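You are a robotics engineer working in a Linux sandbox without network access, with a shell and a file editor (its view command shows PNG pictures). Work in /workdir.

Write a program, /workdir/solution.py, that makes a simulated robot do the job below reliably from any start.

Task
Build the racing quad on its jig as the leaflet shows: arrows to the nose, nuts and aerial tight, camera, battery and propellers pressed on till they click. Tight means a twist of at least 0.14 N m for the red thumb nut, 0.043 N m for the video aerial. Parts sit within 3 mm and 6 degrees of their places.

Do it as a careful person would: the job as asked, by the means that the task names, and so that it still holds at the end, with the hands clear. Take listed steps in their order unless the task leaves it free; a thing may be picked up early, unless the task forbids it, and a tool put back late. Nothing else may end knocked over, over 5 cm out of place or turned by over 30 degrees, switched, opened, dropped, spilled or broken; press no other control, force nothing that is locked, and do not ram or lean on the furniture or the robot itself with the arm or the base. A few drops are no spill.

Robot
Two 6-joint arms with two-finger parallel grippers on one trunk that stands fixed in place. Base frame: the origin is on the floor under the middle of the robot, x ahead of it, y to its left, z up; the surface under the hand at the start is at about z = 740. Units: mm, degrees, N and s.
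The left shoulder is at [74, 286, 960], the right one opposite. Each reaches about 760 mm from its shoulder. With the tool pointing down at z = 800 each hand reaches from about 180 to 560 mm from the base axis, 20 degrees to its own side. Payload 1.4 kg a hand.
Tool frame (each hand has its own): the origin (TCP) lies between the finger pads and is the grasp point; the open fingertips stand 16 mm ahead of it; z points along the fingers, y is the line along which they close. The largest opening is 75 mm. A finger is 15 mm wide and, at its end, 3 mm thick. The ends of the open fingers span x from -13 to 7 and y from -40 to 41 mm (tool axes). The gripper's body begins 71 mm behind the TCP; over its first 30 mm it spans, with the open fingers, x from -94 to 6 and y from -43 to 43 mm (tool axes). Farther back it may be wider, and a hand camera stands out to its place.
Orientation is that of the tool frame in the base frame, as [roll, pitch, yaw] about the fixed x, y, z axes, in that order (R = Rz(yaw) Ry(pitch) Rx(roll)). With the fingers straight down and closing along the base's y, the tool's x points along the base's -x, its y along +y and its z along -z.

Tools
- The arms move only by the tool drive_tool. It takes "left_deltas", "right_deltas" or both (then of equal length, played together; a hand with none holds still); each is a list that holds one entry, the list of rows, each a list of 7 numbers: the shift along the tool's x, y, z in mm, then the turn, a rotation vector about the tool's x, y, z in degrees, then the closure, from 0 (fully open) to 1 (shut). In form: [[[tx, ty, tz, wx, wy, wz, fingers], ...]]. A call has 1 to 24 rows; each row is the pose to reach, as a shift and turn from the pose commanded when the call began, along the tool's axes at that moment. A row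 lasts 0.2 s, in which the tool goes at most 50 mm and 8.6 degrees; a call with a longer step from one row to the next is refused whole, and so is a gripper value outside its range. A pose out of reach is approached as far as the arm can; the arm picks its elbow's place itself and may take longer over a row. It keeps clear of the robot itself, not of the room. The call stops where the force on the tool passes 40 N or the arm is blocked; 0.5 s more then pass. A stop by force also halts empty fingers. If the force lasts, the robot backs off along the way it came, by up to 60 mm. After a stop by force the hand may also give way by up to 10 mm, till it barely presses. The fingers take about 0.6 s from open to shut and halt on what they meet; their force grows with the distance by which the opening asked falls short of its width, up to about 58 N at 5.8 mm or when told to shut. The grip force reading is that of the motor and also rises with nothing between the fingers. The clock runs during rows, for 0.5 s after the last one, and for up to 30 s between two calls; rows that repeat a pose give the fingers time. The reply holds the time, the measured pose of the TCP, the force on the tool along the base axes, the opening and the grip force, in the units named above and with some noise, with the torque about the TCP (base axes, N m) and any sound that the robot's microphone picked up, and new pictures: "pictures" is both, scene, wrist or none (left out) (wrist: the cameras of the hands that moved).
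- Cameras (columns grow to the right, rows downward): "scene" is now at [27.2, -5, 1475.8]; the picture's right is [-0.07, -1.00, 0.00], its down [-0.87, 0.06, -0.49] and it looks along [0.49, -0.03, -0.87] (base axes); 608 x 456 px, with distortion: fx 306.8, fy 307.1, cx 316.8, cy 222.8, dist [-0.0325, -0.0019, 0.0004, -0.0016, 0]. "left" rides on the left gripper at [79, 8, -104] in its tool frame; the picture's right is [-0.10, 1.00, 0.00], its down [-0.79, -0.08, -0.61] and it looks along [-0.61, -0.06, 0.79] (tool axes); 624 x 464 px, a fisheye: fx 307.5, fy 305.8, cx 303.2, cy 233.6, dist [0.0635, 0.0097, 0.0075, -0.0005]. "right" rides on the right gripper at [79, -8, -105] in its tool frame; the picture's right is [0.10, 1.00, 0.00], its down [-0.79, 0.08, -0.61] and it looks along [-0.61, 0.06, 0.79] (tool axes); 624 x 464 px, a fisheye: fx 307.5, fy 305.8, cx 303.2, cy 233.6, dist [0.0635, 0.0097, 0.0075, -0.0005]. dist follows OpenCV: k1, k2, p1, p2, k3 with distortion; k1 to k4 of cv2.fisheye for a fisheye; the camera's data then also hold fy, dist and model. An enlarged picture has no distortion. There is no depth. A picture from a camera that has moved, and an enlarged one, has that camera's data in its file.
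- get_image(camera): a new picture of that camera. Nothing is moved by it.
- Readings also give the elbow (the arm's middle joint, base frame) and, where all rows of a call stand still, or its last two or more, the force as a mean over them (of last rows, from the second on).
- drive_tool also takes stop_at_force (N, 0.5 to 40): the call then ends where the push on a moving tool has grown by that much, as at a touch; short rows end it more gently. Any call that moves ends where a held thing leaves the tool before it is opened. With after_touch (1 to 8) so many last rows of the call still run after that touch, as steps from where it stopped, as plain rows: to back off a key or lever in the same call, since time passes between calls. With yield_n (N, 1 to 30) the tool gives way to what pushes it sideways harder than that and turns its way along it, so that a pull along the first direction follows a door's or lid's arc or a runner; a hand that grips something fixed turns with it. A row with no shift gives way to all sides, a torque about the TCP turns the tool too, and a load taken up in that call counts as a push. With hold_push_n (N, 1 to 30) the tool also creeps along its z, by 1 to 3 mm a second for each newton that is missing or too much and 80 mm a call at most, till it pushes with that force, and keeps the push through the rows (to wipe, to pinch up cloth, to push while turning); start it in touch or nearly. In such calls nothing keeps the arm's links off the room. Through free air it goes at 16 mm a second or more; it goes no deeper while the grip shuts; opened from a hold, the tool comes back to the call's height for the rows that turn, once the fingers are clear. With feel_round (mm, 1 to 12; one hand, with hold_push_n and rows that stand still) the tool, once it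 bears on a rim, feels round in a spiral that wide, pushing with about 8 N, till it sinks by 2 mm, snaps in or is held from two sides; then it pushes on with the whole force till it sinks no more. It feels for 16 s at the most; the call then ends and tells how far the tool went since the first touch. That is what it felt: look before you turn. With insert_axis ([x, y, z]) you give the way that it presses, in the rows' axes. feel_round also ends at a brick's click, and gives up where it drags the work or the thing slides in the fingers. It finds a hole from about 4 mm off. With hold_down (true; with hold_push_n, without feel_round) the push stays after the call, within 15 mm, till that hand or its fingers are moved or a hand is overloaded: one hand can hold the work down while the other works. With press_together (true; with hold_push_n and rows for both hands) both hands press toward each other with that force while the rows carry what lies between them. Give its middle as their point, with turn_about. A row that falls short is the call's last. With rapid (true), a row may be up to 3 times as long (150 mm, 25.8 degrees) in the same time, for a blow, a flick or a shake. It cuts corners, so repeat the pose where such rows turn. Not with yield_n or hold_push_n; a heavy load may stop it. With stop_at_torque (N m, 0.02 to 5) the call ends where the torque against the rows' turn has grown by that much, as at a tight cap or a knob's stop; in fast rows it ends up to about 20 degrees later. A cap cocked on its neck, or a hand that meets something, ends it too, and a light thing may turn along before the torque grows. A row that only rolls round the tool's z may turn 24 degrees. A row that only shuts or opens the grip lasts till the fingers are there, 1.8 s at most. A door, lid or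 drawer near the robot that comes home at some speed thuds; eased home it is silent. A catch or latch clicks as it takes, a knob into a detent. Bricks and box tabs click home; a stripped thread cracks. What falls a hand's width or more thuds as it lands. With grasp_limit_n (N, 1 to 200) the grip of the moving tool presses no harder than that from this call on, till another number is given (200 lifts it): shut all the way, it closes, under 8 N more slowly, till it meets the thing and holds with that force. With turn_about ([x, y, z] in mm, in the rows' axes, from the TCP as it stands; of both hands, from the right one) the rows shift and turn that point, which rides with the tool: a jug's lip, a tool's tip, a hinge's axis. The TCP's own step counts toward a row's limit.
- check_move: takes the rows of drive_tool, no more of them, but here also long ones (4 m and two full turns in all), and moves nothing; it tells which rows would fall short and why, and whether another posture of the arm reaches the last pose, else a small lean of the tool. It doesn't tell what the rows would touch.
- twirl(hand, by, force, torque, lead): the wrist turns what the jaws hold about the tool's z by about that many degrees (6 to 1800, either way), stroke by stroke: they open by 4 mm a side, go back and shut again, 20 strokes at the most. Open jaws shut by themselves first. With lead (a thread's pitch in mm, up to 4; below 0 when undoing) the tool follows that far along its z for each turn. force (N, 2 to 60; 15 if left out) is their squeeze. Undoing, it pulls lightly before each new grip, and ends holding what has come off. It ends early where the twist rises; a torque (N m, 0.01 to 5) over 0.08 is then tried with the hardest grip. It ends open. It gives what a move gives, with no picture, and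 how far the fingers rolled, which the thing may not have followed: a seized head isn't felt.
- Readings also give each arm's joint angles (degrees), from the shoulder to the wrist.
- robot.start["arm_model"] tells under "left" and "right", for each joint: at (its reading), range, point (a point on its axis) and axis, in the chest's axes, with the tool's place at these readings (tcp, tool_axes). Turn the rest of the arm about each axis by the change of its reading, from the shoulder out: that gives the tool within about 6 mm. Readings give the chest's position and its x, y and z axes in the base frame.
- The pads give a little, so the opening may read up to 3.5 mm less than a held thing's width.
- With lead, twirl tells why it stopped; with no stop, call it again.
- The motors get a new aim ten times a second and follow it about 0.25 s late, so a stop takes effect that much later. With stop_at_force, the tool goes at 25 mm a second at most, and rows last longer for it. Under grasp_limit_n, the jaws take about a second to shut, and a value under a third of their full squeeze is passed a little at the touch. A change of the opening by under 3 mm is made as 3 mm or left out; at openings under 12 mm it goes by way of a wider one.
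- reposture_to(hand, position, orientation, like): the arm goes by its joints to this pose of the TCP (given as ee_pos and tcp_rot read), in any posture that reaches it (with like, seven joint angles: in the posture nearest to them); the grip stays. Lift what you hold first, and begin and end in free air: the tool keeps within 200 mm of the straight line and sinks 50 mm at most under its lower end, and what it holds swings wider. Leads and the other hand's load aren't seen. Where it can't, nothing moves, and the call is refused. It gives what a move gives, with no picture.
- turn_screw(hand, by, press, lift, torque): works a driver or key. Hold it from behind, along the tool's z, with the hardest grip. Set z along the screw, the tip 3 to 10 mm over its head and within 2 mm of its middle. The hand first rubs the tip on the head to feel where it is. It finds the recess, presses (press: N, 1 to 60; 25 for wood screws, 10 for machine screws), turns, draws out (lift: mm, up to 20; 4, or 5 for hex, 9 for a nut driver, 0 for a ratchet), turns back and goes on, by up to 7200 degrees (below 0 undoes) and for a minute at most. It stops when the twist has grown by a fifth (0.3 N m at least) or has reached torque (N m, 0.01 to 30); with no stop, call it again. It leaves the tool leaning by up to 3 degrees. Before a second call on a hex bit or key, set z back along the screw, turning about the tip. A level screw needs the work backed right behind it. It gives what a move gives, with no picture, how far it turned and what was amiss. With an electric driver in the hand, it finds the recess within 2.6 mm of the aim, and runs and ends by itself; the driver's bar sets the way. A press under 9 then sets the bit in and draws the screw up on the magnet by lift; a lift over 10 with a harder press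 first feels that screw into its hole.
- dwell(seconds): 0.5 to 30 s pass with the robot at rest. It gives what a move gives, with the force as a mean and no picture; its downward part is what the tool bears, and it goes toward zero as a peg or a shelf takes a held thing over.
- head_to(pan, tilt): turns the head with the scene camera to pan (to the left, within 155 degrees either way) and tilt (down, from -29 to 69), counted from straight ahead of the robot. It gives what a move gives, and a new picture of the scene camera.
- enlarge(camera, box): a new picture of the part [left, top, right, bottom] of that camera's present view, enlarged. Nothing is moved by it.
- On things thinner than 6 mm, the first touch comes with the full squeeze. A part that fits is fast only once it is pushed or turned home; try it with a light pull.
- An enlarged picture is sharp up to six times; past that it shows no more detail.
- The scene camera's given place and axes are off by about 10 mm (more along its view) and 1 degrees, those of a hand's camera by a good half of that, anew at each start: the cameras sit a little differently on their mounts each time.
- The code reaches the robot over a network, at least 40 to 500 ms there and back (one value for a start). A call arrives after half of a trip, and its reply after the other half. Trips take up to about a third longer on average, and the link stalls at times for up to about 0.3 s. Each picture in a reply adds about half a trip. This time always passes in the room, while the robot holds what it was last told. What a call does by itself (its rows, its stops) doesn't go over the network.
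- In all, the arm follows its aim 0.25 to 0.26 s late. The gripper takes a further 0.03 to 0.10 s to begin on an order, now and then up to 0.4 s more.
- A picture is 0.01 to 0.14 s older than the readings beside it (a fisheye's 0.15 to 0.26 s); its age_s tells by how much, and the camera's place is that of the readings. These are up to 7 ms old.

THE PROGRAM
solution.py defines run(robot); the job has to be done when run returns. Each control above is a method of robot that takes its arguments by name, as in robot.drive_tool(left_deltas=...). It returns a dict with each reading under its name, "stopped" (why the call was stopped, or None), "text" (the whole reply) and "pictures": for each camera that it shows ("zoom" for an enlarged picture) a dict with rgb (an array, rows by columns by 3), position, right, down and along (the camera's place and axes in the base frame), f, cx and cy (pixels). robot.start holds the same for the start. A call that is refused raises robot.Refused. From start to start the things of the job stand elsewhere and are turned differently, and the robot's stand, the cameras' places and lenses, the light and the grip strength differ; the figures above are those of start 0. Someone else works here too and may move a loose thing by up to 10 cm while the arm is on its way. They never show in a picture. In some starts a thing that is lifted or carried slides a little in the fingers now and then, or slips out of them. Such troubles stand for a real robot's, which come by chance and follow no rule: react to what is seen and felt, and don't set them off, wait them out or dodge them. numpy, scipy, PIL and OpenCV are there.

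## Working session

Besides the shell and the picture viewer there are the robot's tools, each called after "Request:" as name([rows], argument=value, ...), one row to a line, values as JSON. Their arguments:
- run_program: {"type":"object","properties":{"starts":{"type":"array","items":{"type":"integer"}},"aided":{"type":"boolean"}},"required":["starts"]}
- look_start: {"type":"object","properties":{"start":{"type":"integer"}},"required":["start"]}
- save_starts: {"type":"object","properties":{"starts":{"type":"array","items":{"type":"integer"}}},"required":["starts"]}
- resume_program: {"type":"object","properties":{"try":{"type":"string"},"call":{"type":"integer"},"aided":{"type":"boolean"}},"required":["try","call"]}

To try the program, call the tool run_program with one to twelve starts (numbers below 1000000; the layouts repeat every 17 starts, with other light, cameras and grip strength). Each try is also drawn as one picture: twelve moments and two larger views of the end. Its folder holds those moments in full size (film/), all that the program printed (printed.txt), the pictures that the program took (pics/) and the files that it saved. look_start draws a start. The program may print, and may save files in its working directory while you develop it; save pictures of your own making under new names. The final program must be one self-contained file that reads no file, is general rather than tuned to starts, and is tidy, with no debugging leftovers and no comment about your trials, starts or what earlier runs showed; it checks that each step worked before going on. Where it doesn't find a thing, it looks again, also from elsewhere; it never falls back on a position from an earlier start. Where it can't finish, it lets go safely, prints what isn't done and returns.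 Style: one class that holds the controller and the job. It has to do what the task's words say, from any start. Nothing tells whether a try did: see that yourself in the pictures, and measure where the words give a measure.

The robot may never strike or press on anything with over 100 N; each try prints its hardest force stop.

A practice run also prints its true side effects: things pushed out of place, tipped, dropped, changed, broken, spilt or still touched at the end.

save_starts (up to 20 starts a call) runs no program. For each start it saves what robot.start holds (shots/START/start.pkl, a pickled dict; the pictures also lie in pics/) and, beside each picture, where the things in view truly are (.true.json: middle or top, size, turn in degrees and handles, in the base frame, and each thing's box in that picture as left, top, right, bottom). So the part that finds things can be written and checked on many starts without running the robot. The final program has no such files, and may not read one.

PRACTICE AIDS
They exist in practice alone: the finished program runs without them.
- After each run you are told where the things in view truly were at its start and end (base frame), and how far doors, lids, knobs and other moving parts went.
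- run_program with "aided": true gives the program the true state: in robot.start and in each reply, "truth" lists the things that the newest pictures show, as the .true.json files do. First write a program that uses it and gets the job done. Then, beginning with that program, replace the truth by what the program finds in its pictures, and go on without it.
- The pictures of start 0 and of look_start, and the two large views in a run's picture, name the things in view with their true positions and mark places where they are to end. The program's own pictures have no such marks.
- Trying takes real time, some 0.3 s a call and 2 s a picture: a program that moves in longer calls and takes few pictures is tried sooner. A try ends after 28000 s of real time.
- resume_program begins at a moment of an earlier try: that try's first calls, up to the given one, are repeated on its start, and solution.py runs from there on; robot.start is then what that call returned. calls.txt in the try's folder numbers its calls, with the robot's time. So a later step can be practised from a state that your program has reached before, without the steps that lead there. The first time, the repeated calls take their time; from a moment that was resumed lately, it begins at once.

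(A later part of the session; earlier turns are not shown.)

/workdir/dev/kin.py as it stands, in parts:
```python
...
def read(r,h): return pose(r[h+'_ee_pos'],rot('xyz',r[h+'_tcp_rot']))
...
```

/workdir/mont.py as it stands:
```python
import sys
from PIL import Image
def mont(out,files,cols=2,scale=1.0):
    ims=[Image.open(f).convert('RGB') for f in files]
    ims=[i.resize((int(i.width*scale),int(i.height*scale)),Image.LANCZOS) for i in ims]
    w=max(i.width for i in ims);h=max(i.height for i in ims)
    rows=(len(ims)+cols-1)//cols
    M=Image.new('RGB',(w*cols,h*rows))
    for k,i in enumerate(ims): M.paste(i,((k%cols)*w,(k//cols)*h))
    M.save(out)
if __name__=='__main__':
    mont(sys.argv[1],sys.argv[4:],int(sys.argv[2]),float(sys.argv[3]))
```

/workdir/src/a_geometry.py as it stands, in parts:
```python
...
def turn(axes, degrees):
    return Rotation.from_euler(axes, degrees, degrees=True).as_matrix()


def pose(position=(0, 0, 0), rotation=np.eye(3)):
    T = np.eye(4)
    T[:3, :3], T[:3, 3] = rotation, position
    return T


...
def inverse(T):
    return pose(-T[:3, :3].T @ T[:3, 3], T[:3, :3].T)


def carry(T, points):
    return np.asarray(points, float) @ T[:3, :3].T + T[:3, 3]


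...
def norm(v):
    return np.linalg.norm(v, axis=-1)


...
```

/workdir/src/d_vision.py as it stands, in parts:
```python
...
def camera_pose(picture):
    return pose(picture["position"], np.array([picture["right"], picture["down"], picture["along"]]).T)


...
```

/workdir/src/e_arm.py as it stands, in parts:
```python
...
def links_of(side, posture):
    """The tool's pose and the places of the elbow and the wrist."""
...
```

View /workdir/v/a.png

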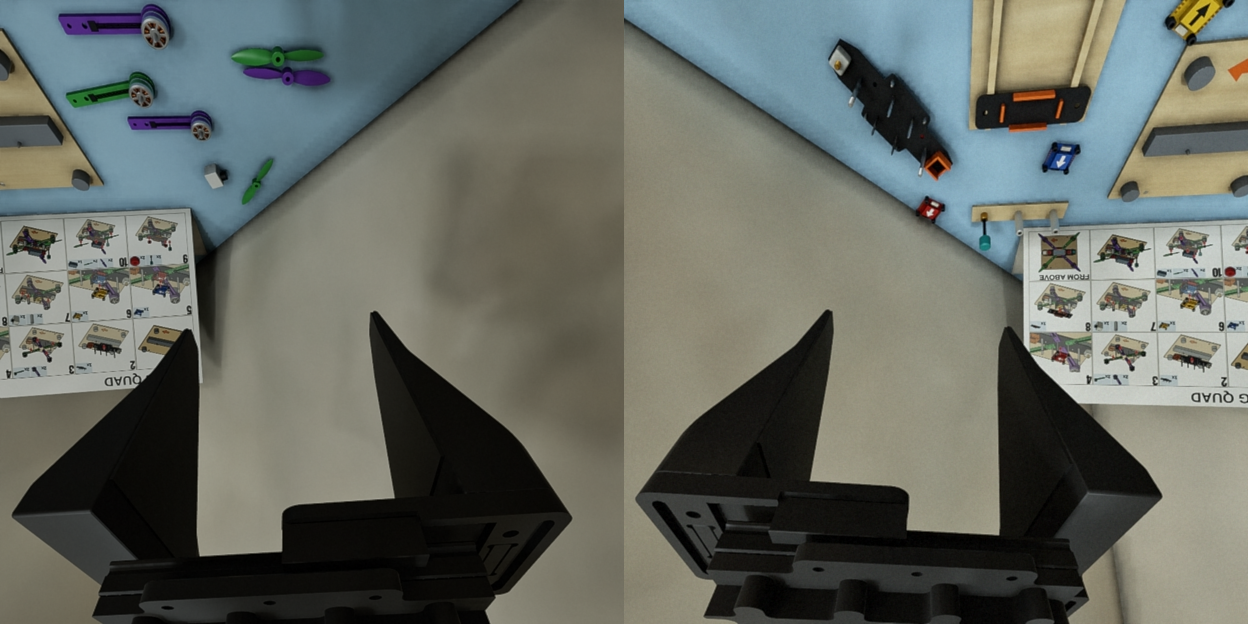

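```bash
cd /workdir; cat > dev/t10.py <<'E'
exec(open('/workdir/dev/lib.py').read())
r=pickle.load(open('/workdir/shots/0/start.pkl','rb'))
def rd(r,h): return pose(r[h+'_ee_pos'],turn('xyz',r[h+'_tcp_rot']))
M=inverse(rd(r,'left'))@camera_pose(r['pictures']['left'])
head=np.array([27,-5,1476.])
for q in ([10,-20,90,75,0,0],[10,-20,95,78,0,45],[10,-20,95,78,0,-45],[15,-15,95,78,0,-55],[15,-15,98,78,-10,-55],[15,-15,98,78,10,-55]):
    T,e,w=links_of('left',np.array(q,float));C=T@M
    print(q,T[:3,3],C[:3,3],C[:3,2],'shadow',[(head+(p-head)*736/(1476-p[2]))[:2].round() for p in (T[:3,3],carry(T,[0,-40,16]),carry(T,[0,40,16]),C[:3,3],carry(T,[-90,-43,-60]),carry(T,[-90,43,-60]))])
    print('   ',[(np.degrees(np.arctan2(l[:2],l[2])).round(),norm(l).round()) for l in carry(inverse(C),[[379,35,780],[520,35,780],[450,177,780],[450,-106,780]])])
for s in range(17):
    t=json.load(open(f'/workdir/shots/{s}/pics/000_scene.true.json'))['things']
    r=pickle.load(open(f'/workdir/shots/{s}/start.pkl','rb'))
    print(s,r['head pan, tilt'],[(x['name'],x['tilt'],x['foot_top_z'][0]) for x in t if x['tilt']>0 or x['foot_top_z'][0] not in (740,746,754)])
E
python dev/t10.py
```

```text
[10, -20, 90, 75, 0, 0] [ 297.53  341.88 1126.18] [ 173.47  327.91 1166.23] [ 0.95  0.11 -0.3 ] shadow [array([596., 725.]), array([608., 622.]), array([580., 782.]), array([375., 786.]), array([963., 915.]), array([ 919., 1165.])]
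    [(array([-50., -47.]), np.float64(527.0)), (array([-40., -32.]), np.float64(596.0)), (array([-29., -38.]), np.float64(498.0)), (array([-55., -40.]), np.float64(643.0))]
[10, -20, 95, 78, 0, 45] [ 294.08  309.68 1101.21] [ 202.31  242.3  1166.24] [ 0.7   0.52 -0.49] shadow [array([551., 613.]), array([622., 567.]), array([475., 617.]), array([444., 583.]), array([864., 939.]), array([635., 975.])]
    [(array([-36., -63.]), np.float64(473.0)), (array([-39., -51.]), np.float64(541.0)), (array([-17., -43.]), np.float64(463.0)), (array([-58., -68.]), np.float64(576.0))]
[10, -20, 95, 78, 0, -45] [ 283.27  370.96 1101.21] [ 181.74  415.44 1171.23] [ 0.78 -0.34 -0.53] shadow [array([530., 733.]), array([473., 627.]), array([581., 796.]), array([ 401., 1010.]), array([688., 677.]), array([866., 928.])]
    [(array([-32.,  -4.]), np.float64(580.0)), (array([-21.,   1.]), np.float64(642.0)), (array([-18., -11.]), np.float64(531.0)), (array([-32.,   7.]), np.float64(705.0))]
[15, -15, 95, 78, 0, -55] [ 291.33  399.3  1084.38] [ 200.75  446.72 1166.46] [ 0.69 -0.37 -0.62] shadow [array([524., 755.]), array([461., 656.]), array([575., 809.]), array([ 440., 1069.]), array([658., 681.]), array([835., 897.])]
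    [(array([-29.,   4.]), np.float64(592.0)), (array([-18.,   8.]), np.float64(649.0)), (array([-16.,  -3.]), np.float64(533.0)), (array([-29.,  14.]), np.float64(719.0))]
[15, -15, 98, 78, -10, -55] [ 293.12  369.32 1065.46] [ 206.66  435.5  1138.5 ] [ 0.66 -0.51 -0.55] shadow [array([504., 666.]), array([447., 579.]), array([550., 704.]), array([419., 956.]), array([644., 632.]), array([799., 812.])]
    [(array([-24.,  -4.]), np.float64(564.0)), (array([-12.,   0.]), np.float64(622.0)), (array([ -9., -10.]), np.float64(505.0)), (array([-23.,   5.]), np.float64(694.0))]
[15, -15, 98, 78, 10, -55] [ 274.24  424.05 1077.3 ] [ 189.59  453.23 1173.07] [ 0.65 -0.23 -0.73] shadow [array([483., 787.]), array([420., 689.]), array([533., 848.]), array([ 422., 1108.]), array([603., 673.]), array([770., 883.])]
    [(array([-31.,  16.]), np.float64(604.0)), (array([-20.,  18.]), np.float64(662.0)), (array([-17.,   8.]), np.float64(546.0)), (array([-31.,  25.]), np.float64(731.0))]
0 [-3.9, 60.6] []
1 [6.8, 50.4] [('bottom plate', 6, 739.0)]
2 [14.8, 64.9] []
3 [1.9, 62.7] []
4 [13.4, 62.4] []
5 [0.4, 60.4] [('bottom plate', 14, 736.0)]
6 [15.7, 64.3] [('bottom plate', 8, 738.0)]
7 [-0.6, 64.0] [('red speed controller board', 3, 740.0)]
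8 [13.8, 63.6] []
9 [9.7, 62.7] []
10 [8.9, 68.4] [('bottom plate', 3, 739.0)]
11 [18.2, 63.8] [('red thumb nut', 9, 739.0)]
12 [14.1, 64.6] []
13 [-2.5, 60.2] [('bottom plate', 7, 740.0)]
14 [-7.1, 63.1] [('bottom plate', 6, 739.0)]
15 [15.2, 62.5] []
16 [2.2, 65.1] [('purple push-on propeller', 3, 738.0)]
```

Request:
run_program(starts=[0,1,2,3,4,5,6,7,8,9,10,15])

```text
start 0: the program ran to its end; ended at 7 s after 13 calls; force stops 0; side effects: none; picture: runs/009_start0/film.png
truly, at the start (base frame, mm): bottom plate middle [394.0, -395.0, 768.0], turned 127.0 degrees; green motor arm middle [335.0, 194.0, 755.0], turned 94.0 degrees; green motor arm middle [460.0, 205.0, 755.0], turned 88.0 degrees; purple motor arm middle [363.0, 219.0, 755.0], turned 109.0 degrees; purple motor arm middle [489.0, 178.0, 755.0], turned 59.0 degrees; red speed controller board middle [363.0, -74.0, 746.0], turned -130.0 degrees; blue flight controller board middle [471.0, -124.0, 746.0], turned -85.0 degrees; yellow video transmitter board middle [321.0, -7.0, 746.0], turned -53.0 degrees; top plate middle [433.0, -240.0, 759.0], turned -90.0 degrees; spacer sleeve middle [600.0, -170.0, 767.0], turned -90.0 degrees; spacer sleeve middle [600.0, -225.0, 767.0], turned -90.0 degrees; green push-on propeller middle [514.0, 367.0, 745.0], turned -105.0 degrees; green push-on propeller middle [399.0, 305.0, 745.0], turned -80.0 degrees; purple push-on propeller middle [484.0, 378.0, 745.0], turned -112.0 degrees; purple push-on propeller middle [332.0, 357.0, 745.0], turned -80.0 degrees; red thumb nut middle [527.0, -184.0, 747.0], turned -13.0 degrees
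truly, at the end (base frame, mm): bottom plate middle [394.0, -395.0, 768.0], turned 127.0 degrees; green motor arm middle [335.0, 194.0, 755.0], turned 94.0 degrees; green motor arm middle [460.0, 205.0, 755.0], turned 88.0 degrees; purple motor arm middle [363.0, 219.0, 755.0], turned 109.0 degrees; purple motor arm middle [489.0, 178.0, 755.0], turned 59.0 degrees; red speed controller board middle [363.0, -74.0, 746.0], turned -130.0 degrees; blue flight controller board middle [471.0, -124.0, 746.0], turned -85.0 degrees; yellow video transmitter board middle [321.0, -7.0, 746.0], turned -53.0 degrees; top plate middle [433.0, -240.0, 759.0], turned -90.0 degrees; spacer sleeve middle [600.0, -170.0, 767.0], turned -90.0 degrees; spacer sleeve middle [600.0, -225.0, 767.0], turned -90.0 degrees; green push-on propeller middle [514.0, 367.0, 745.0], turned -105.0 degrees; green push-on propeller middle [399.0, 305.0, 745.0], turned -80.0 degrees; purple push-on propeller middle [484.0, 378.0, 745.0], turned -112.0 degrees; purple push-on propeller middle [332.0, 357.0, 745.0], turned -80.0 degrees; red thumb nut middle [527.0, -184.0, 747.0], turned -13.0 degrees
None [298.6, 342.6, 1125.6] [299.9, -342.1, 1124.3]
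[ 42.46524922 161.05444406] [588.3544092  312.34897177]

start 1: the program ran to its end; ended at 12 s after 13 calls; force stops 0; side effects: none; picture: runs/009_start1/film.png
truly, at the start (base frame, mm): bottom plate middle [515.0, -353.0, 777.0], turned -137.0 degrees; green motor arm middle [376.0, 136.0, 755.0], turned -84.0 degrees; green motor arm middle [496.0, 203.0, 755.0], turned 118.0 degrees; purple motor arm middle [422.0, 240.0, 755.0], turned 90.0 degrees; purple motor arm middle [542.0, 240.0, 755.0], turned 90.0 degrees; red speed controller board middle [590.0, -368.0, 746.0], turned 139.0 degrees; blue flight controller board middle [556.0, -304.0, 746.0], turned -7.0 degrees; yellow video transmitter board middle [568.0, -202.0, 746.0], turned -126.0 degrees; top plate middle [468.0, -205.0, 759.0], turned -90.0 degrees; spacer sleeve middle [635.0, -135.0, 767.0], turned -90.0 degrees; spacer sleeve middle [635.0, -190.0, 767.0], turned -90.0 degrees; green push-on propeller middle [552.0, 412.0, 745.0], turned -91.0 degrees; green push-on propeller middle [470.0, 355.0, 745.0], turned -66.0 degrees; purple push-on propeller middle [391.0, 340.0, 745.0], turned -114.0 degrees; purple push-on propeller middle [379.0, 441.0, 745.0], turned 36.0 degrees; red thumb nut middle [347.0, -9.0, 747.0], turned 146.0 degrees
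truly, at the end (base frame, mm): bottom plate middle [515.0, -353.0, 777.0], turned -137.0 degrees; green motor arm middle [376.0, 136.0, 755.0], turned -84.0 degrees; green motor arm middle [496.0, 203.0, 755.0], turned 118.0 degrees; purple motor arm middle [422.0, 240.0, 755.0], turned 90.0 degrees; purple motor arm middle [542.0, 240.0, 755.0], turned 90.0 degrees; red speed controller board middle [590.0, -368.0, 746.0], turned 139.0 degrees; blue flight controller board middle [556.0, -304.0, 746.0], turned -7.0 degrees; yellow video transmitter board middle [568.0, -202.0, 746.0], turned -126.0 degrees; top plate middle [468.0, -205.0, 759.0], turned -90.0 degrees; spacer sleeve middle [635.0, -135.0, 767.0], turned -90.0 degrees; spacer sleeve middle [635.0, -190.0, 767.0], turned -90.0 degrees; green push-on propeller middle [552.0, 412.0, 745.0], turned -91.0 degrees; green push-on propeller middle [470.0, 355.0, 745.0], turned -66.0 degrees; purple push-on propeller middle [391.0, 340.0, 745.0], turned -114.0 degrees; purple push-on propeller middle [379.0, 441.0, 745.0], turned 36.0 degrees; red thumb nut middle [347.0, -9.0, 747.0], turned 146.0 degrees
None [298.1, 340.8, 1126.8] [298.3, -343.0, 1123.9]
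[ 26.42481701 148.22209829] [570.1752527  297.37790171]

start 2: the program ran to its end; ended at 11 s after 13 calls; force stops 0; side effects: none; picture: runs/009_start2/film.png
truly, at the start (base frame, mm): bottom plate middle [313.0, -135.0, 782.0], turned -90.0 degrees; green motor arm middle [314.0, 187.0, 755.0], turned 100.0 degrees; green motor arm middle [443.0, 321.0, 755.0], turned 98.0 degrees; purple motor arm middle [374.0, 274.0, 755.0], turned 90.0 degrees; purple motor arm middle [472.0, 311.0, 755.0], turned 90.0 degrees; red speed controller board middle [350.0, -19.0, 746.0], turned -171.0 degrees; blue flight controller board middle [517.0, -94.0, 746.0], turned 144.0 degrees; yellow video transmitter board middle [297.0, 51.0, 746.0], turned 58.0 degrees; top plate middle [398.0, -134.0, 759.0], turned -90.0 degrees; spacer sleeve middle [565.0, -64.0, 767.0], turned -90.0 degrees; spacer sleeve middle [565.0, -119.0, 767.0], turned -90.0 degrees; green push-on propeller middle [473.0, 451.0, 745.0], turned -96.0 degrees; green push-on propeller middle [329.0, 355.0, 745.0], turned -157.0 degrees; purple push-on propeller middle [389.0, 485.0, 745.0], turned -103.0 degrees; purple push-on propeller middle [318.0, 512.0, 745.0], turned 52.0 degrees; red thumb nut middle [476.0, -218.0, 747.0], turned -81.0 degrees
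truly, at the end (base frame, mm): bottom plate middle [313.0, -135.0, 782.0], turned -90.0 degrees; green motor arm middle [314.0, 187.0, 755.0], turned 100.0 degrees; green motor arm middle [443.0, 321.0, 755.0], turned 98.0 degrees; purple motor arm middle [374.0, 274.0, 755.0], turned 90.0 degrees; purple motor arm middle [472.0, 311.0, 755.0], turned 90.0 degrees; red speed controller board middle [350.0, -19.0, 746.0], turned -171.0 degrees; blue flight controller board middle [517.0, -94.0, 746.0], turned 144.0 degrees; yellow video transmitter board middle [297.0, 51.0, 746.0], turned 58.0 degrees; top plate middle [398.0, -134.0, 759.0], turned -90.0 degrees; spacer sleeve middle [565.0, -64.0, 767.0], turned -90.0 degrees; spacer sleeve middle [565.0, -119.0, 767.0], turned -90.0 degrees; green push-on propeller middle [473.0, 451.0, 745.0], turned -96.0 degrees; green push-on propeller middle [329.0, 355.0, 745.0], turned -157.0 degrees; purple push-on propeller middle [389.0, 485.0, 745.0], turned -103.0 degrees; purple push-on propeller middle [318.0, 512.0, 745.0], turned 52.0 degrees; red thumb nut middle [476.0, -218.0, 747.0], turned -81.0 degrees
None [297.2, 341.5, 1124.6] [297.7, -342.4, 1125.6]
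[-22.19914558 155.15228393] [564.99507065 325.45395991]

start 3: the program ran to its end; ended at 12 s after 13 calls; force stops 0; side effects: none; picture: runs/009_start3/film.png
truly, at the start (base frame, mm): bottom plate middle [313.0, -206.0, 782.0], turned -90.0 degrees; green motor arm middle [310.0, 36.0, 755.0], turned -135.0 degrees; green motor arm middle [401.0, 223.0, 755.0], turned 109.0 degrees; purple motor arm middle [352.0, 219.0, 755.0], turned 89.0 degrees; purple motor arm middle [472.0, 240.0, 755.0], turned 90.0 degrees; red speed controller board middle [391.0, -369.0, 746.0], turned -160.0 degrees; blue flight controller board middle [324.0, -30.0, 746.0], turned -113.0 degrees; yellow video transmitter board middle [481.0, -145.0, 746.0], turned 48.0 degrees; top plate middle [398.0, -205.0, 759.0], turned -90.0 degrees; spacer sleeve middle [565.0, -135.0, 767.0], turned -90.0 degrees; spacer sleeve middle [565.0, -190.0, 767.0], turned -90.0 degrees; green push-on propeller middle [454.0, 363.0, 745.0], turned -103.0 degrees; green push-on propeller middle [306.0, 352.0, 745.0], turned -70.0 degrees; purple push-on propeller middle [426.0, 372.0, 745.0], turned -89.0 degrees; purple push-on propeller middle [333.0, 429.0, 745.0], turned -102.0 degrees; red thumb nut middle [269.0, -339.0, 747.0], turned 157.0 degrees
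truly, at the end (base frame, mm): bottom plate middle [313.0, -206.0, 782.0], turned -90.0 degrees; green motor arm middle [310.0, 36.0, 755.0], turned -135.0 degrees; green motor arm middle [401.0, 223.0, 755.0], turned 109.0 degrees; purple motor arm middle [352.0, 219.0, 755.0], turned 89.0 degrees; purple motor arm middle [472.0, 240.0, 755.0], turned 90.0 degrees; red speed controller board middle [391.0, -369.0, 746.0], turned -160.0 degrees; blue flight controller board middle [324.0, -30.0, 746.0], turned -113.0 degrees; yellow video transmitter board middle [481.0, -145.0, 746.0], turned 48.0 degrees; top plate middle [398.0, -205.0, 759.0], turned -90.0 degrees; spacer sleeve middle [565.0, -135.0, 767.0], turned -90.0 degrees; spacer sleeve middle [565.0, -190.0, 767.0], turned -90.0 degrees; green push-on propeller middle [454.0, 363.0, 745.0], turned -103.0 degrees; green push-on propeller middle [306.0, 352.0, 745.0], turned -70.0 degrees; purple push-on propeller middle [426.0, 372.0, 745.0], turned -89.0 degrees; purple push-on propeller middle [333.0, 429.0, 745.0], turned -102.0 degrees; red thumb nut middle [269.0, -339.0, 747.0], turned 157.0 degrees
None [299.0, 341.5, 1127.1] [297.5, -341.3, 1125.8]
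[  2.10839451 155.26626237] [611.61749122 328.17912544]

start 4: the program ran to its end; ended at 10 s after 13 calls; force stops 0; side effects: none; picture: runs/009_start4/film.png
truly, at the start (base frame, mm): bottom plate middle [348.0, -171.0, 782.0], turned -90.0 degrees; green motor arm middle [368.0, 110.0, 755.0], turned -105.0 degrees; green motor arm middle [425.0, 275.0, 755.0], turned 97.0 degrees; purple motor arm middle [372.0, 274.0, 755.0], turned 89.0 degrees; purple motor arm middle [490.0, 247.0, 755.0], turned 81.0 degrees; red speed controller board middle [311.0, -20.0, 746.0], turned 43.0 degrees; blue flight controller board middle [502.0, -297.0, 746.0], turned -20.0 degrees; yellow video transmitter board middle [489.0, -61.0, 746.0], turned -85.0 degrees; top plate middle [433.0, -169.0, 759.0], turned -90.0 degrees; spacer sleeve middle [600.0, -99.0, 767.0], turned -90.0 degrees; spacer sleeve middle [600.0, -154.0, 767.0], turned -90.0 degrees; green push-on propeller middle [521.0, 408.0, 745.0], turned -106.0 degrees; green push-on propeller middle [346.0, 422.0, 745.0], turned -103.0 degrees; purple push-on propeller middle [464.0, 451.0, 745.0], turned -56.0 degrees; purple push-on propeller middle [321.0, 411.0, 745.0], turned -81.0 degrees; red thumb nut middle [569.0, -181.0, 747.0], turned 177.0 degrees
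truly, at the end (base frame, mm): bottom plate middle [348.0, -171.0, 782.0], turned -90.0 degrees; green motor arm middle [368.0, 110.0, 755.0], turned -105.0 degrees; green motor arm middle [425.0, 275.0, 755.0], turned 97.0 degrees; purple motor arm middle [372.0, 274.0, 755.0], turned 89.0 degrees; purple motor arm middle [490.0, 247.0, 755.0], turned 81.0 degrees; red speed controller board middle [311.0, -20.0, 746.0], turned 43.0 degrees; blue flight controller board middle [502.0, -297.0, 746.0], turned -20.0 degrees; yellow video transmitter board middle [489.0, -61.0, 746.0], turned -85.0 degrees; top plate middle [433.0, -169.0, 759.0], turned -90.0 degrees; spacer sleeve middle [600.0, -99.0, 767.0], turned -90.0 degrees; spacer sleeve middle [600.0, -154.0, 767.0], turned -90.0 degrees; green push-on propeller middle [521.0, 408.0, 745.0], turned -106.0 degrees; green push-on propeller middle [346.0, 422.0, 745.0], turned -103.0 degrees; purple push-on propeller middle [464.0, 451.0, 745.0], turned -56.0 degrees; purple push-on propeller middle [321.0, 411.0, 745.0], turned -81.0 degrees; red thumb nut middle [569.0, -181.0, 747.0], turned 177.0 degrees
None [296.7, 343.2, 1125.3] [298.6, -342.7, 1125.4]
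[ -3.15088375 150.60149558] [558.96196465 306.72012237]

start 5: the program ran to its end; ended at 9 s after 13 calls; force stops 0; side effects: none; picture: runs/009_start5/film.png
truly, at the start (base frame, mm): bottom plate middle [338.0, -336.0, 777.0], turned 141.0 degrees; green motor arm middle [267.0, 221.0, 755.0], turned 66.0 degrees; green motor arm middle [411.0, 251.0, 755.0], turned 84.0 degrees; purple motor arm middle [316.0, 276.0, 755.0], turned 90.0 degrees; purple motor arm middle [450.0, 275.0, 755.0], turned 112.0 degrees; red speed controller board middle [337.0, -291.0, 746.0], turned 122.0 degrees; blue flight controller board middle [464.0, -236.0, 746.0], turned -65.0 degrees; yellow video transmitter board middle [288.0, 43.0, 746.0], turned -95.0 degrees; top plate middle [362.0, -169.0, 759.0], turned -90.0 degrees; spacer sleeve middle [529.0, -99.0, 767.0], turned -90.0 degrees; spacer sleeve middle [529.0, -154.0, 767.0], turned -90.0 degrees; green push-on propeller middle [459.0, 475.0, 745.0], turned 95.0 degrees; green push-on propeller middle [286.0, 446.0, 745.0], turned -85.0 degrees; purple push-on propeller middle [366.0, 429.0, 745.0], turned -80.0 degrees; purple push-on propeller middle [251.0, 419.0, 745.0], turned -78.0 degrees; red thumb nut middle [463.0, -325.0, 747.0], turned -19.0 degrees
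truly, at the end (base frame, mm): bottom plate middle [338.0, -336.0, 777.0], turned 141.0 degrees; green motor arm middle [267.0, 221.0, 755.0], turned 66.0 degrees; green motor arm middle [411.0, 251.0, 755.0], turned 84.0 degrees; purple motor arm middle [316.0, 276.0, 755.0], turned 90.0 degrees; purple motor arm middle [450.0, 275.0, 755.0], turned 112.0 degrees; red speed controller board middle [337.0, -291.0, 746.0], turned 122.0 degrees; blue flight controller board middle [464.0, -236.0, 746.0], turned -65.0 degrees; yellow video transmitter board middle [288.0, 43.0, 746.0], turned -95.0 degrees; top plate middle [362.0, -169.0, 759.0], turned -90.0 degrees; spacer sleeve middle [529.0, -99.0, 767.0], turned -90.0 degrees; spacer sleeve middle [529.0, -154.0, 767.0], turned -90.0 degrees; green push-on propeller middle [459.0, 475.0, 745.0], turned 95.0 degrees; green push-on propeller middle [286.0, 446.0, 745.0], turned -85.0 degrees; purple push-on propeller middle [366.0, 429.0, 745.0], turned -80.0 degrees; purple push-on propeller middle [251.0, 419.0, 745.0], turned -78.0 degrees; red thumb nut middle [463.0, -325.0, 747.0], turned -19.0 degrees
None [298.3, 341.6, 1124.8] [297.6, -341.5, 1126.0]
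[ 22.52437642 170.0414966 ] [551.69860166 321.06643991]

start 6: the program ran to its end; ended at 10 s after 13 calls; force stops 0; side effects: none; picture: runs/009_start6/film.png
truly, at the start (base frame, mm): bottom plate middle [285.0, -185.0, 778.0], turned -44.0 degrees; green motor arm middle [277.0, 222.0, 755.0], turned 69.0 degrees; green motor arm middle [359.0, 345.0, 755.0], turned 99.0 degrees; purple motor arm middle [296.0, 367.0, 755.0], turned 107.0 degrees; purple motor arm middle [433.0, 349.0, 755.0], turned 121.0 degrees; red speed controller board middle [287.0, 74.0, 746.0], turned -21.0 degrees; blue flight controller board middle [323.0, 12.0, 746.0], turned -60.0 degrees; yellow video transmitter board middle [258.0, -265.0, 746.0], turned -126.0 degrees; top plate middle [362.0, -99.0, 759.0], turned -90.0 degrees; spacer sleeve middle [529.0, -28.0, 767.0], turned -90.0 degrees; spacer sleeve middle [529.0, -83.0, 767.0], turned -90.0 degrees; green push-on propeller middle [435.0, 514.0, 745.0], turned -90.0 degrees; green push-on propeller middle [317.0, 486.0, 745.0], turned -92.0 degrees; purple push-on propeller middle [383.0, 499.0, 745.0], turned -80.0 degrees; purple push-on propeller middle [260.0, 493.0, 745.0], turned -89.0 degrees; red thumb nut middle [391.0, 35.0, 747.0], turned 96.0 degrees
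truly, at the end (base frame, mm): bottom plate middle [285.0, -185.0, 778.0], turned -44.0 degrees; green motor arm middle [277.0, 222.0, 755.0], turned 69.0 degrees; green motor arm middle [359.0, 345.0, 755.0], turned 99.0 degrees; purple motor arm middle [296.0, 367.0, 755.0], turned 107.0 degrees; purple motor arm middle [433.0, 349.0, 755.0], turned 121.0 degrees; red speed controller board middle [287.0, 74.0, 746.0], turned -21.0 degrees; blue flight controller board middle [323.0, 12.0, 746.0], turned -60.0 degrees; yellow video transmitter board middle [258.0, -265.0, 746.0], turned -126.0 degrees; top plate middle [362.0, -99.0, 759.0], turned -90.0 degrees; spacer sleeve middle [529.0, -28.0, 767.0], turned -90.0 degrees; spacer sleeve middle [529.0, -83.0, 767.0], turned -90.0 degrees; green push-on propeller middle [435.0, 514.0, 745.0], turned -90.0 degrees; green push-on propeller middle [317.0, 486.0, 745.0], turned -92.0 degrees; purple push-on propeller middle [383.0, 499.0, 745.0], turned -80.0 degrees; purple push-on propeller middle [260.0, 493.0, 745.0], turned -89.0 degrees; red thumb nut middle [391.0, 35.0, 747.0], turned 96.0 degrees
None [295.7, 342.0, 1124.0] [298.7, -341.1, 1126.5]
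[  6.86737185 171.60650936] [519.80471928 321.5170057 ]

start 7: the program ran to its end; ended at 10 s after 13 calls; force stops 0; side effects: none; picture: runs/009_start7/film.png
truly, at the start (base frame, mm): bottom plate middle [344.0, -408.0, 768.0], turned 127.0 degrees; green motor arm middle [252.0, 175.0, 755.0], turned 98.0 degrees; green motor arm middle [382.0, 206.0, 755.0], turned 86.0 degrees; purple motor arm middle [333.0, 230.0, 755.0], turned 59.0 degrees; purple motor arm middle [431.0, 175.0, 755.0], turned 97.0 degrees; red speed controller board middle [234.0, -165.0, 747.0], turned -135.0 degrees; blue flight controller board middle [420.0, -323.0, 746.0], turned 115.0 degrees; yellow video transmitter board middle [476.0, -186.0, 746.0], turned 70.0 degrees; top plate middle [362.0, -240.0, 759.0], turned -90.0 degrees; spacer sleeve middle [529.0, -170.0, 767.0], turned -90.0 degrees; spacer sleeve middle [529.0, -225.0, 767.0], turned -90.0 degrees; green push-on propeller middle [508.0, 385.0, 745.0], turned -33.0 degrees; green push-on propeller middle [313.0, 354.0, 745.0], turned -105.0 degrees; purple push-on propeller middle [404.0, 359.0, 745.0], turned -101.0 degrees; purple push-on propeller middle [284.0, 396.0, 745.0], turned -87.0 degrees; red thumb nut middle [298.0, -3.0, 747.0], turned 87.0 degrees
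truly, at the end (base frame, mm): bottom plate middle [344.0, -408.0, 768.0], turned 127.0 degrees; green motor arm middle [252.0, 175.0, 755.0], turned 98.0 degrees; green motor arm middle [382.0, 206.0, 755.0], turned 86.0 degrees; purple motor arm middle [333.0, 230.0, 755.0], turned 59.0 degrees; purple motor arm middle [431.0, 175.0, 755.0], turned 97.0 degrees; red speed controller board middle [234.0, -165.0, 747.0], turned -135.0 degrees; blue flight controller board middle [420.0, -323.0, 746.0], turned 115.0 degrees; yellow video transmitter board middle [476.0, -186.0, 746.0], turned 70.0 degrees; top plate middle [362.0, -240.0, 759.0], turned -90.0 degrees; spacer sleeve middle [529.0, -170.0, 767.0], turned -90.0 degrees; spacer sleeve middle [529.0, -225.0, 767.0], turned -90.0 degrees; green push-on propeller middle [508.0, 385.0, 745.0], turned -33.0 degrees; green push-on propeller middle [313.0, 354.0, 745.0], turned -105.0 degrees; purple push-on propeller middle [404.0, 359.0, 745.0], turned -101.0 degrees; purple push-on propeller middle [284.0, 396.0, 745.0], turned -87.0 degrees; red thumb nut middle [298.0, -3.0, 747.0], turned 87.0 degrees
None [297.1, 342.8, 1124.2] [298.7, -341.5, 1125.4]
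[ 69.50273859 178.01095436] [566.08697095 321.97443983]

start 8: the program ran to its end; ended at 10 s after 9 calls; force stops 0; side effects: none; picture: runs/009_start8/film.png
truly, at the start (base frame, mm): bottom plate middle [313.0, -135.0, 782.0], turned -90.0 degrees; green motor arm middle [325.0, 157.0, 755.0], turned 110.0 degrees; green motor arm middle [409.0, 274.0, 755.0], turned 106.0 degrees; purple motor arm middle [357.0, 275.0, 755.0], turned 76.0 degrees; purple motor arm middle [453.0, 343.0, 755.0], turned 89.0 degrees; red speed controller board middle [323.0, -291.0, 746.0], turned -132.0 degrees; blue flight controller board middle [516.0, -233.0, 746.0], turned -120.0 degrees; yellow video transmitter board middle [488.0, -74.0, 746.0], turned -10.0 degrees; top plate middle [398.0, -134.0, 759.0], turned -90.0 degrees; spacer sleeve middle [565.0, -64.0, 767.0], turned -90.0 degrees; spacer sleeve middle [565.0, -119.0, 767.0], turned -90.0 degrees; green push-on propeller middle [544.0, 415.0, 745.0], turned -131.0 degrees; green push-on propeller middle [349.0, 462.0, 745.0], turned -81.0 degrees; purple push-on propeller middle [433.0, 484.0, 745.0], turned -58.0 degrees; purple push-on propeller middle [302.0, 379.0, 745.0], turned -85.0 degrees; red thumb nut middle [294.0, 42.0, 747.0], turned 112.0 degrees
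truly, at the end (base frame, mm): bottom plate middle [313.0, -135.0, 782.0], turned -90.0 degrees; green motor arm middle [325.0, 157.0, 755.0], turned 110.0 degrees; green motor arm middle [409.0, 274.0, 755.0], turned 106.0 degrees; purple motor arm middle [357.0, 275.0, 755.0], turned 76.0 degrees; purple motor arm middle [453.0, 343.0, 755.0], turned 89.0 degrees; red speed controller board middle [323.0, -291.0, 746.0], turned -132.0 degrees; blue flight controller board middle [516.0, -233.0, 746.0], turned -120.0 degrees; yellow video transmitter board middle [488.0, -74.0, 746.0], turned -10.0 degrees; top plate middle [398.0, -134.0, 759.0], turned -90.0 degrees; spacer sleeve middle [565.0, -64.0, 767.0], turned -90.0 degrees; spacer sleeve middle [565.0, -119.0, 767.0], turned -90.0 degrees; green push-on propeller middle [544.0, 415.0, 745.0], turned -131.0 degrees; green push-on propeller middle [349.0, 462.0, 745.0], turned -81.0 degrees; purple push-on propeller middle [433.0, 484.0, 745.0], turned -58.0 degrees; purple push-on propeller middle [302.0, 379.0, 745.0], turned -85.0 degrees; red thumb nut middle [294.0, 42.0, 747.0], turned 112.0 degrees
None [297.4, 340.9, 1123.7] [297.0, -340.3, 1125.6]
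[179.49218159 155.36532156] [423.92093317 320.63266078]

start 9: the program ran to its end; ended at 9 s after 13 calls; force stops 0; side effects: none; picture: runs/009_start9/film.png
truly, at the start (base frame, mm): bottom plate middle [242.0, -206.0, 782.0], turned -90.0 degrees; green motor arm middle [217.0, 253.0, 755.0], turned 89.0 degrees; green motor arm middle [306.0, 203.0, 755.0], turned 77.0 degrees; purple motor arm middle [224.0, 4.0, 755.0], turned 173.0 degrees; purple motor arm middle [401.0, 240.0, 755.0], turned 90.0 degrees; red speed controller board middle [392.0, -265.0, 746.0], turned -58.0 degrees; blue flight controller board middle [325.0, -344.0, 746.0], turned 56.0 degrees; yellow video transmitter board middle [199.0, -86.0, 746.0], turned 31.0 degrees; top plate middle [327.0, -205.0, 759.0], turned -90.0 degrees; spacer sleeve middle [494.0, -135.0, 767.0], turned -90.0 degrees; spacer sleeve middle [494.0, -190.0, 767.0], turned -90.0 degrees; green push-on propeller middle [367.0, 386.0, 745.0], turned -96.0 degrees; green push-on propeller middle [247.0, 113.0, 745.0], turned 117.0 degrees; purple push-on propeller middle [348.0, 361.0, 745.0], turned -103.0 degrees; purple push-on propeller middle [299.0, 442.0, 745.0], turned -162.0 degrees; red thumb nut middle [265.0, -367.0, 747.0], turned 29.0 degrees
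truly, at the end (base frame, mm): bottom plate middle [242.0, -206.0, 782.0], turned -90.0 degrees; green motor arm middle [217.0, 253.0, 755.0], turned 89.0 degrees; green motor arm middle [306.0, 203.0, 755.0], turned 77.0 degrees; purple motor arm middle [224.0, 4.0, 755.0], turned 173.0 degrees; purple motor arm middle [401.0, 240.0, 755.0], turned 90.0 degrees; red speed controller board middle [392.0, -265.0, 746.0], turned -58.0 degrees; blue flight controller board middle [325.0, -344.0, 746.0], turned 56.0 degrees; yellow video transmitter board middle [199.0, -86.0, 746.0], turned 31.0 degrees; top plate middle [327.0, -205.0, 759.0], turned -90.0 degrees; spacer sleeve middle [494.0, -135.0, 767.0], turned -90.0 degrees; spacer sleeve middle [494.0, -190.0, 767.0], turned -90.0 degrees; green push-on propeller middle [367.0, 386.0, 745.0], turned -96.0 degrees; green push-on propeller middle [247.0, 113.0, 745.0], turned 117.0 degrees; purple push-on propeller middle [348.0, 361.0, 745.0], turned -103.0 degrees; purple push-on propeller middle [299.0, 442.0, 745.0], turned -162.0 degrees; red thumb nut middle [265.0, -367.0, 747.0], turned 29.0 degrees
None [297.9, 341.2, 1124.2] [297.5, -340.3, 1126.6]
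[ 14.80087527 182.19606127] [582.62582057 347.37768053]

start 10: the program ran to its end; ended at 8 s after 13 calls; force stops 0; side effects: none; picture: runs/009_start10/film.png
truly, at the start (base frame, mm): bottom plate middle [379.0, 32.0, 772.0], turned 51.0 degrees; green motor arm middle [356.0, 109.0, 755.0], turned -143.0 degrees; green motor arm middle [502.0, 226.0, 755.0], turned 94.0 degrees; purple motor arm middle [380.0, 224.0, 755.0], turned 120.0 degrees; purple motor arm middle [538.0, 221.0, 755.0], turned 91.0 degrees; red speed controller board middle [549.0, -117.0, 746.0], turned -95.0 degrees; blue flight controller board middle [350.0, -91.0, 746.0], turned 83.0 degrees; yellow video transmitter board middle [568.0, -352.0, 746.0], turned 0.0 degrees; top plate middle [468.0, -205.0, 759.0], turned -90.0 degrees; spacer sleeve middle [635.0, -135.0, 767.0], turned -90.0 degrees; spacer sleeve middle [635.0, -190.0, 767.0], turned -90.0 degrees; green push-on propeller middle [522.0, 361.0, 745.0], turned -98.0 degrees; green push-on propeller middle [407.0, 415.0, 745.0], turned -75.0 degrees; purple push-on propeller middle [489.0, 396.0, 745.0], turned -88.0 degrees; purple push-on propeller middle [404.0, 325.0, 745.0], turned -73.0 degrees; red thumb nut middle [395.0, -364.0, 747.0], turned 179.0 degrees
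truly, at the end (base frame, mm): bottom plate middle [379.0, 32.0, 772.0], turned 51.0 degrees; green motor arm middle [356.0, 109.0, 755.0], turned -143.0 degrees; green motor arm middle [502.0, 226.0, 755.0], turned 94.0 degrees; purple motor arm middle [380.0, 224.0, 755.0], turned 120.0 degrees; purple motor arm middle [538.0, 221.0, 755.0], turned 91.0 degrees; red speed controller board middle [549.0, -117.0, 746.0], turned -95.0 degrees; blue flight controller board middle [350.0, -91.0, 746.0], turned 83.0 degrees; yellow video transmitter board middle [568.0, -352.0, 746.0], turned 0.0 degrees; top plate middle [468.0, -205.0, 759.0], turned -90.0 degrees; spacer sleeve middle [635.0, -135.0, 767.0], turned -90.0 degrees; spacer sleeve middle [635.0, -190.0, 767.0], turned -90.0 degrees; green push-on propeller middle [522.0, 361.0, 745.0], turned -98.0 degrees; green push-on propeller middle [407.0, 415.0, 745.0], turned -75.0 degrees; purple push-on propeller middle [489.0, 396.0, 745.0], turned -88.0 degrees; purple push-on propeller middle [404.0, 325.0, 745.0], turned -73.0 degrees; red thumb nut middle [395.0, -364.0, 747.0], turned 179.0 degrees
None [296.4, 340.8, 1126.4] [297.3, -342.2, 1126.1]
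[ 54.90537926 149.12817337] [542.9878096  285.58560372]

start 15: the program ran to its end; ended at 9 s after 13 calls; force stops 0; side effects: none; picture: runs/009_start15/film.png
truly, at the start (base frame, mm): bottom plate middle [348.0, -100.0, 782.0], turned -90.0 degrees; green motor arm middle [360.0, 280.0, 755.0], turned 97.0 degrees; green motor arm middle [486.0, 367.0, 755.0], turned 93.0 degrees; purple motor arm middle [387.0, 346.0, 755.0], turned 90.0 degrees; purple motor arm middle [524.0, 332.0, 755.0], turned 83.0 degrees; red speed controller board middle [534.0, -59.0, 746.0], turned -123.0 degrees; blue flight controller board middle [462.0, -233.0, 746.0], turned 54.0 degrees; yellow video transmitter board middle [397.0, 21.0, 746.0], turned -102.0 degrees; top plate middle [433.0, -98.0, 759.0], turned -90.0 degrees; spacer sleeve middle [600.0, -28.0, 767.0], turned -90.0 degrees; spacer sleeve middle [600.0, -83.0, 767.0], turned -90.0 degrees; green push-on propeller middle [588.0, 485.0, 745.0], turned 138.0 degrees; green push-on propeller middle [414.0, 526.0, 745.0], turned -92.0 degrees; purple push-on propeller middle [457.0, 499.0, 745.0], turned -107.0 degrees; purple push-on propeller middle [378.0, 543.0, 745.0], turned -89.0 degrees; red thumb nut middle [389.0, -262.0, 747.0], turned 135.0 degrees
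truly, at the end (base frame, mm): bottom plate middle [348.0, -100.0, 782.0], turned -90.0 degrees; green motor arm middle [360.0, 280.0, 755.0], turned 97.0 degrees; green motor arm middle [486.0, 367.0, 755.0], turned 93.0 degrees; purple motor arm middle [387.0, 346.0, 755.0], turned 90.0 degrees; purple motor arm middle [524.0, 332.0, 755.0], turned 83.0 degrees; red speed controller board middle [534.0, -59.0, 746.0], turned -123.0 degrees; blue flight controller board middle [462.0, -233.0, 746.0], turned 54.0 degrees; yellow video transmitter board middle [397.0, 21.0, 746.0], turned -102.0 degrees; top plate middle [433.0, -98.0, 759.0], turned -90.0 degrees; spacer sleeve middle [600.0, -28.0, 767.0], turned -90.0 degrees; spacer sleeve middle [600.0, -83.0, 767.0], turned -90.0 degrees; green push-on propeller middle [588.0, 485.0, 745.0], turned 138.0 degrees; green push-on propeller middle [414.0, 526.0, 745.0], turned -92.0 degrees; purple push-on propeller middle [457.0, 499.0, 745.0], turned -107.0 degrees; purple push-on propeller middle [378.0, 543.0, 745.0], turned -89.0 degrees; red thumb nut middle [389.0, -262.0, 747.0], turned 135.0 degrees
None [298.2, 341.9, 1123.1] [299.2, -341.3, 1126.2]
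[  2.19862069 153.17241379] [534.14344828 304.26206897]
```

```bash
cd /workdir; for s in 11 12 13 14; do ln -sfn 008_start$s runs/009_start$s; done; python mont.py v/a.png 4 0.75 $(for s in $(seq 0 15); do echo runs/009_start$s/pics/003_zoom.png; done)
```

```text
(no output)
```

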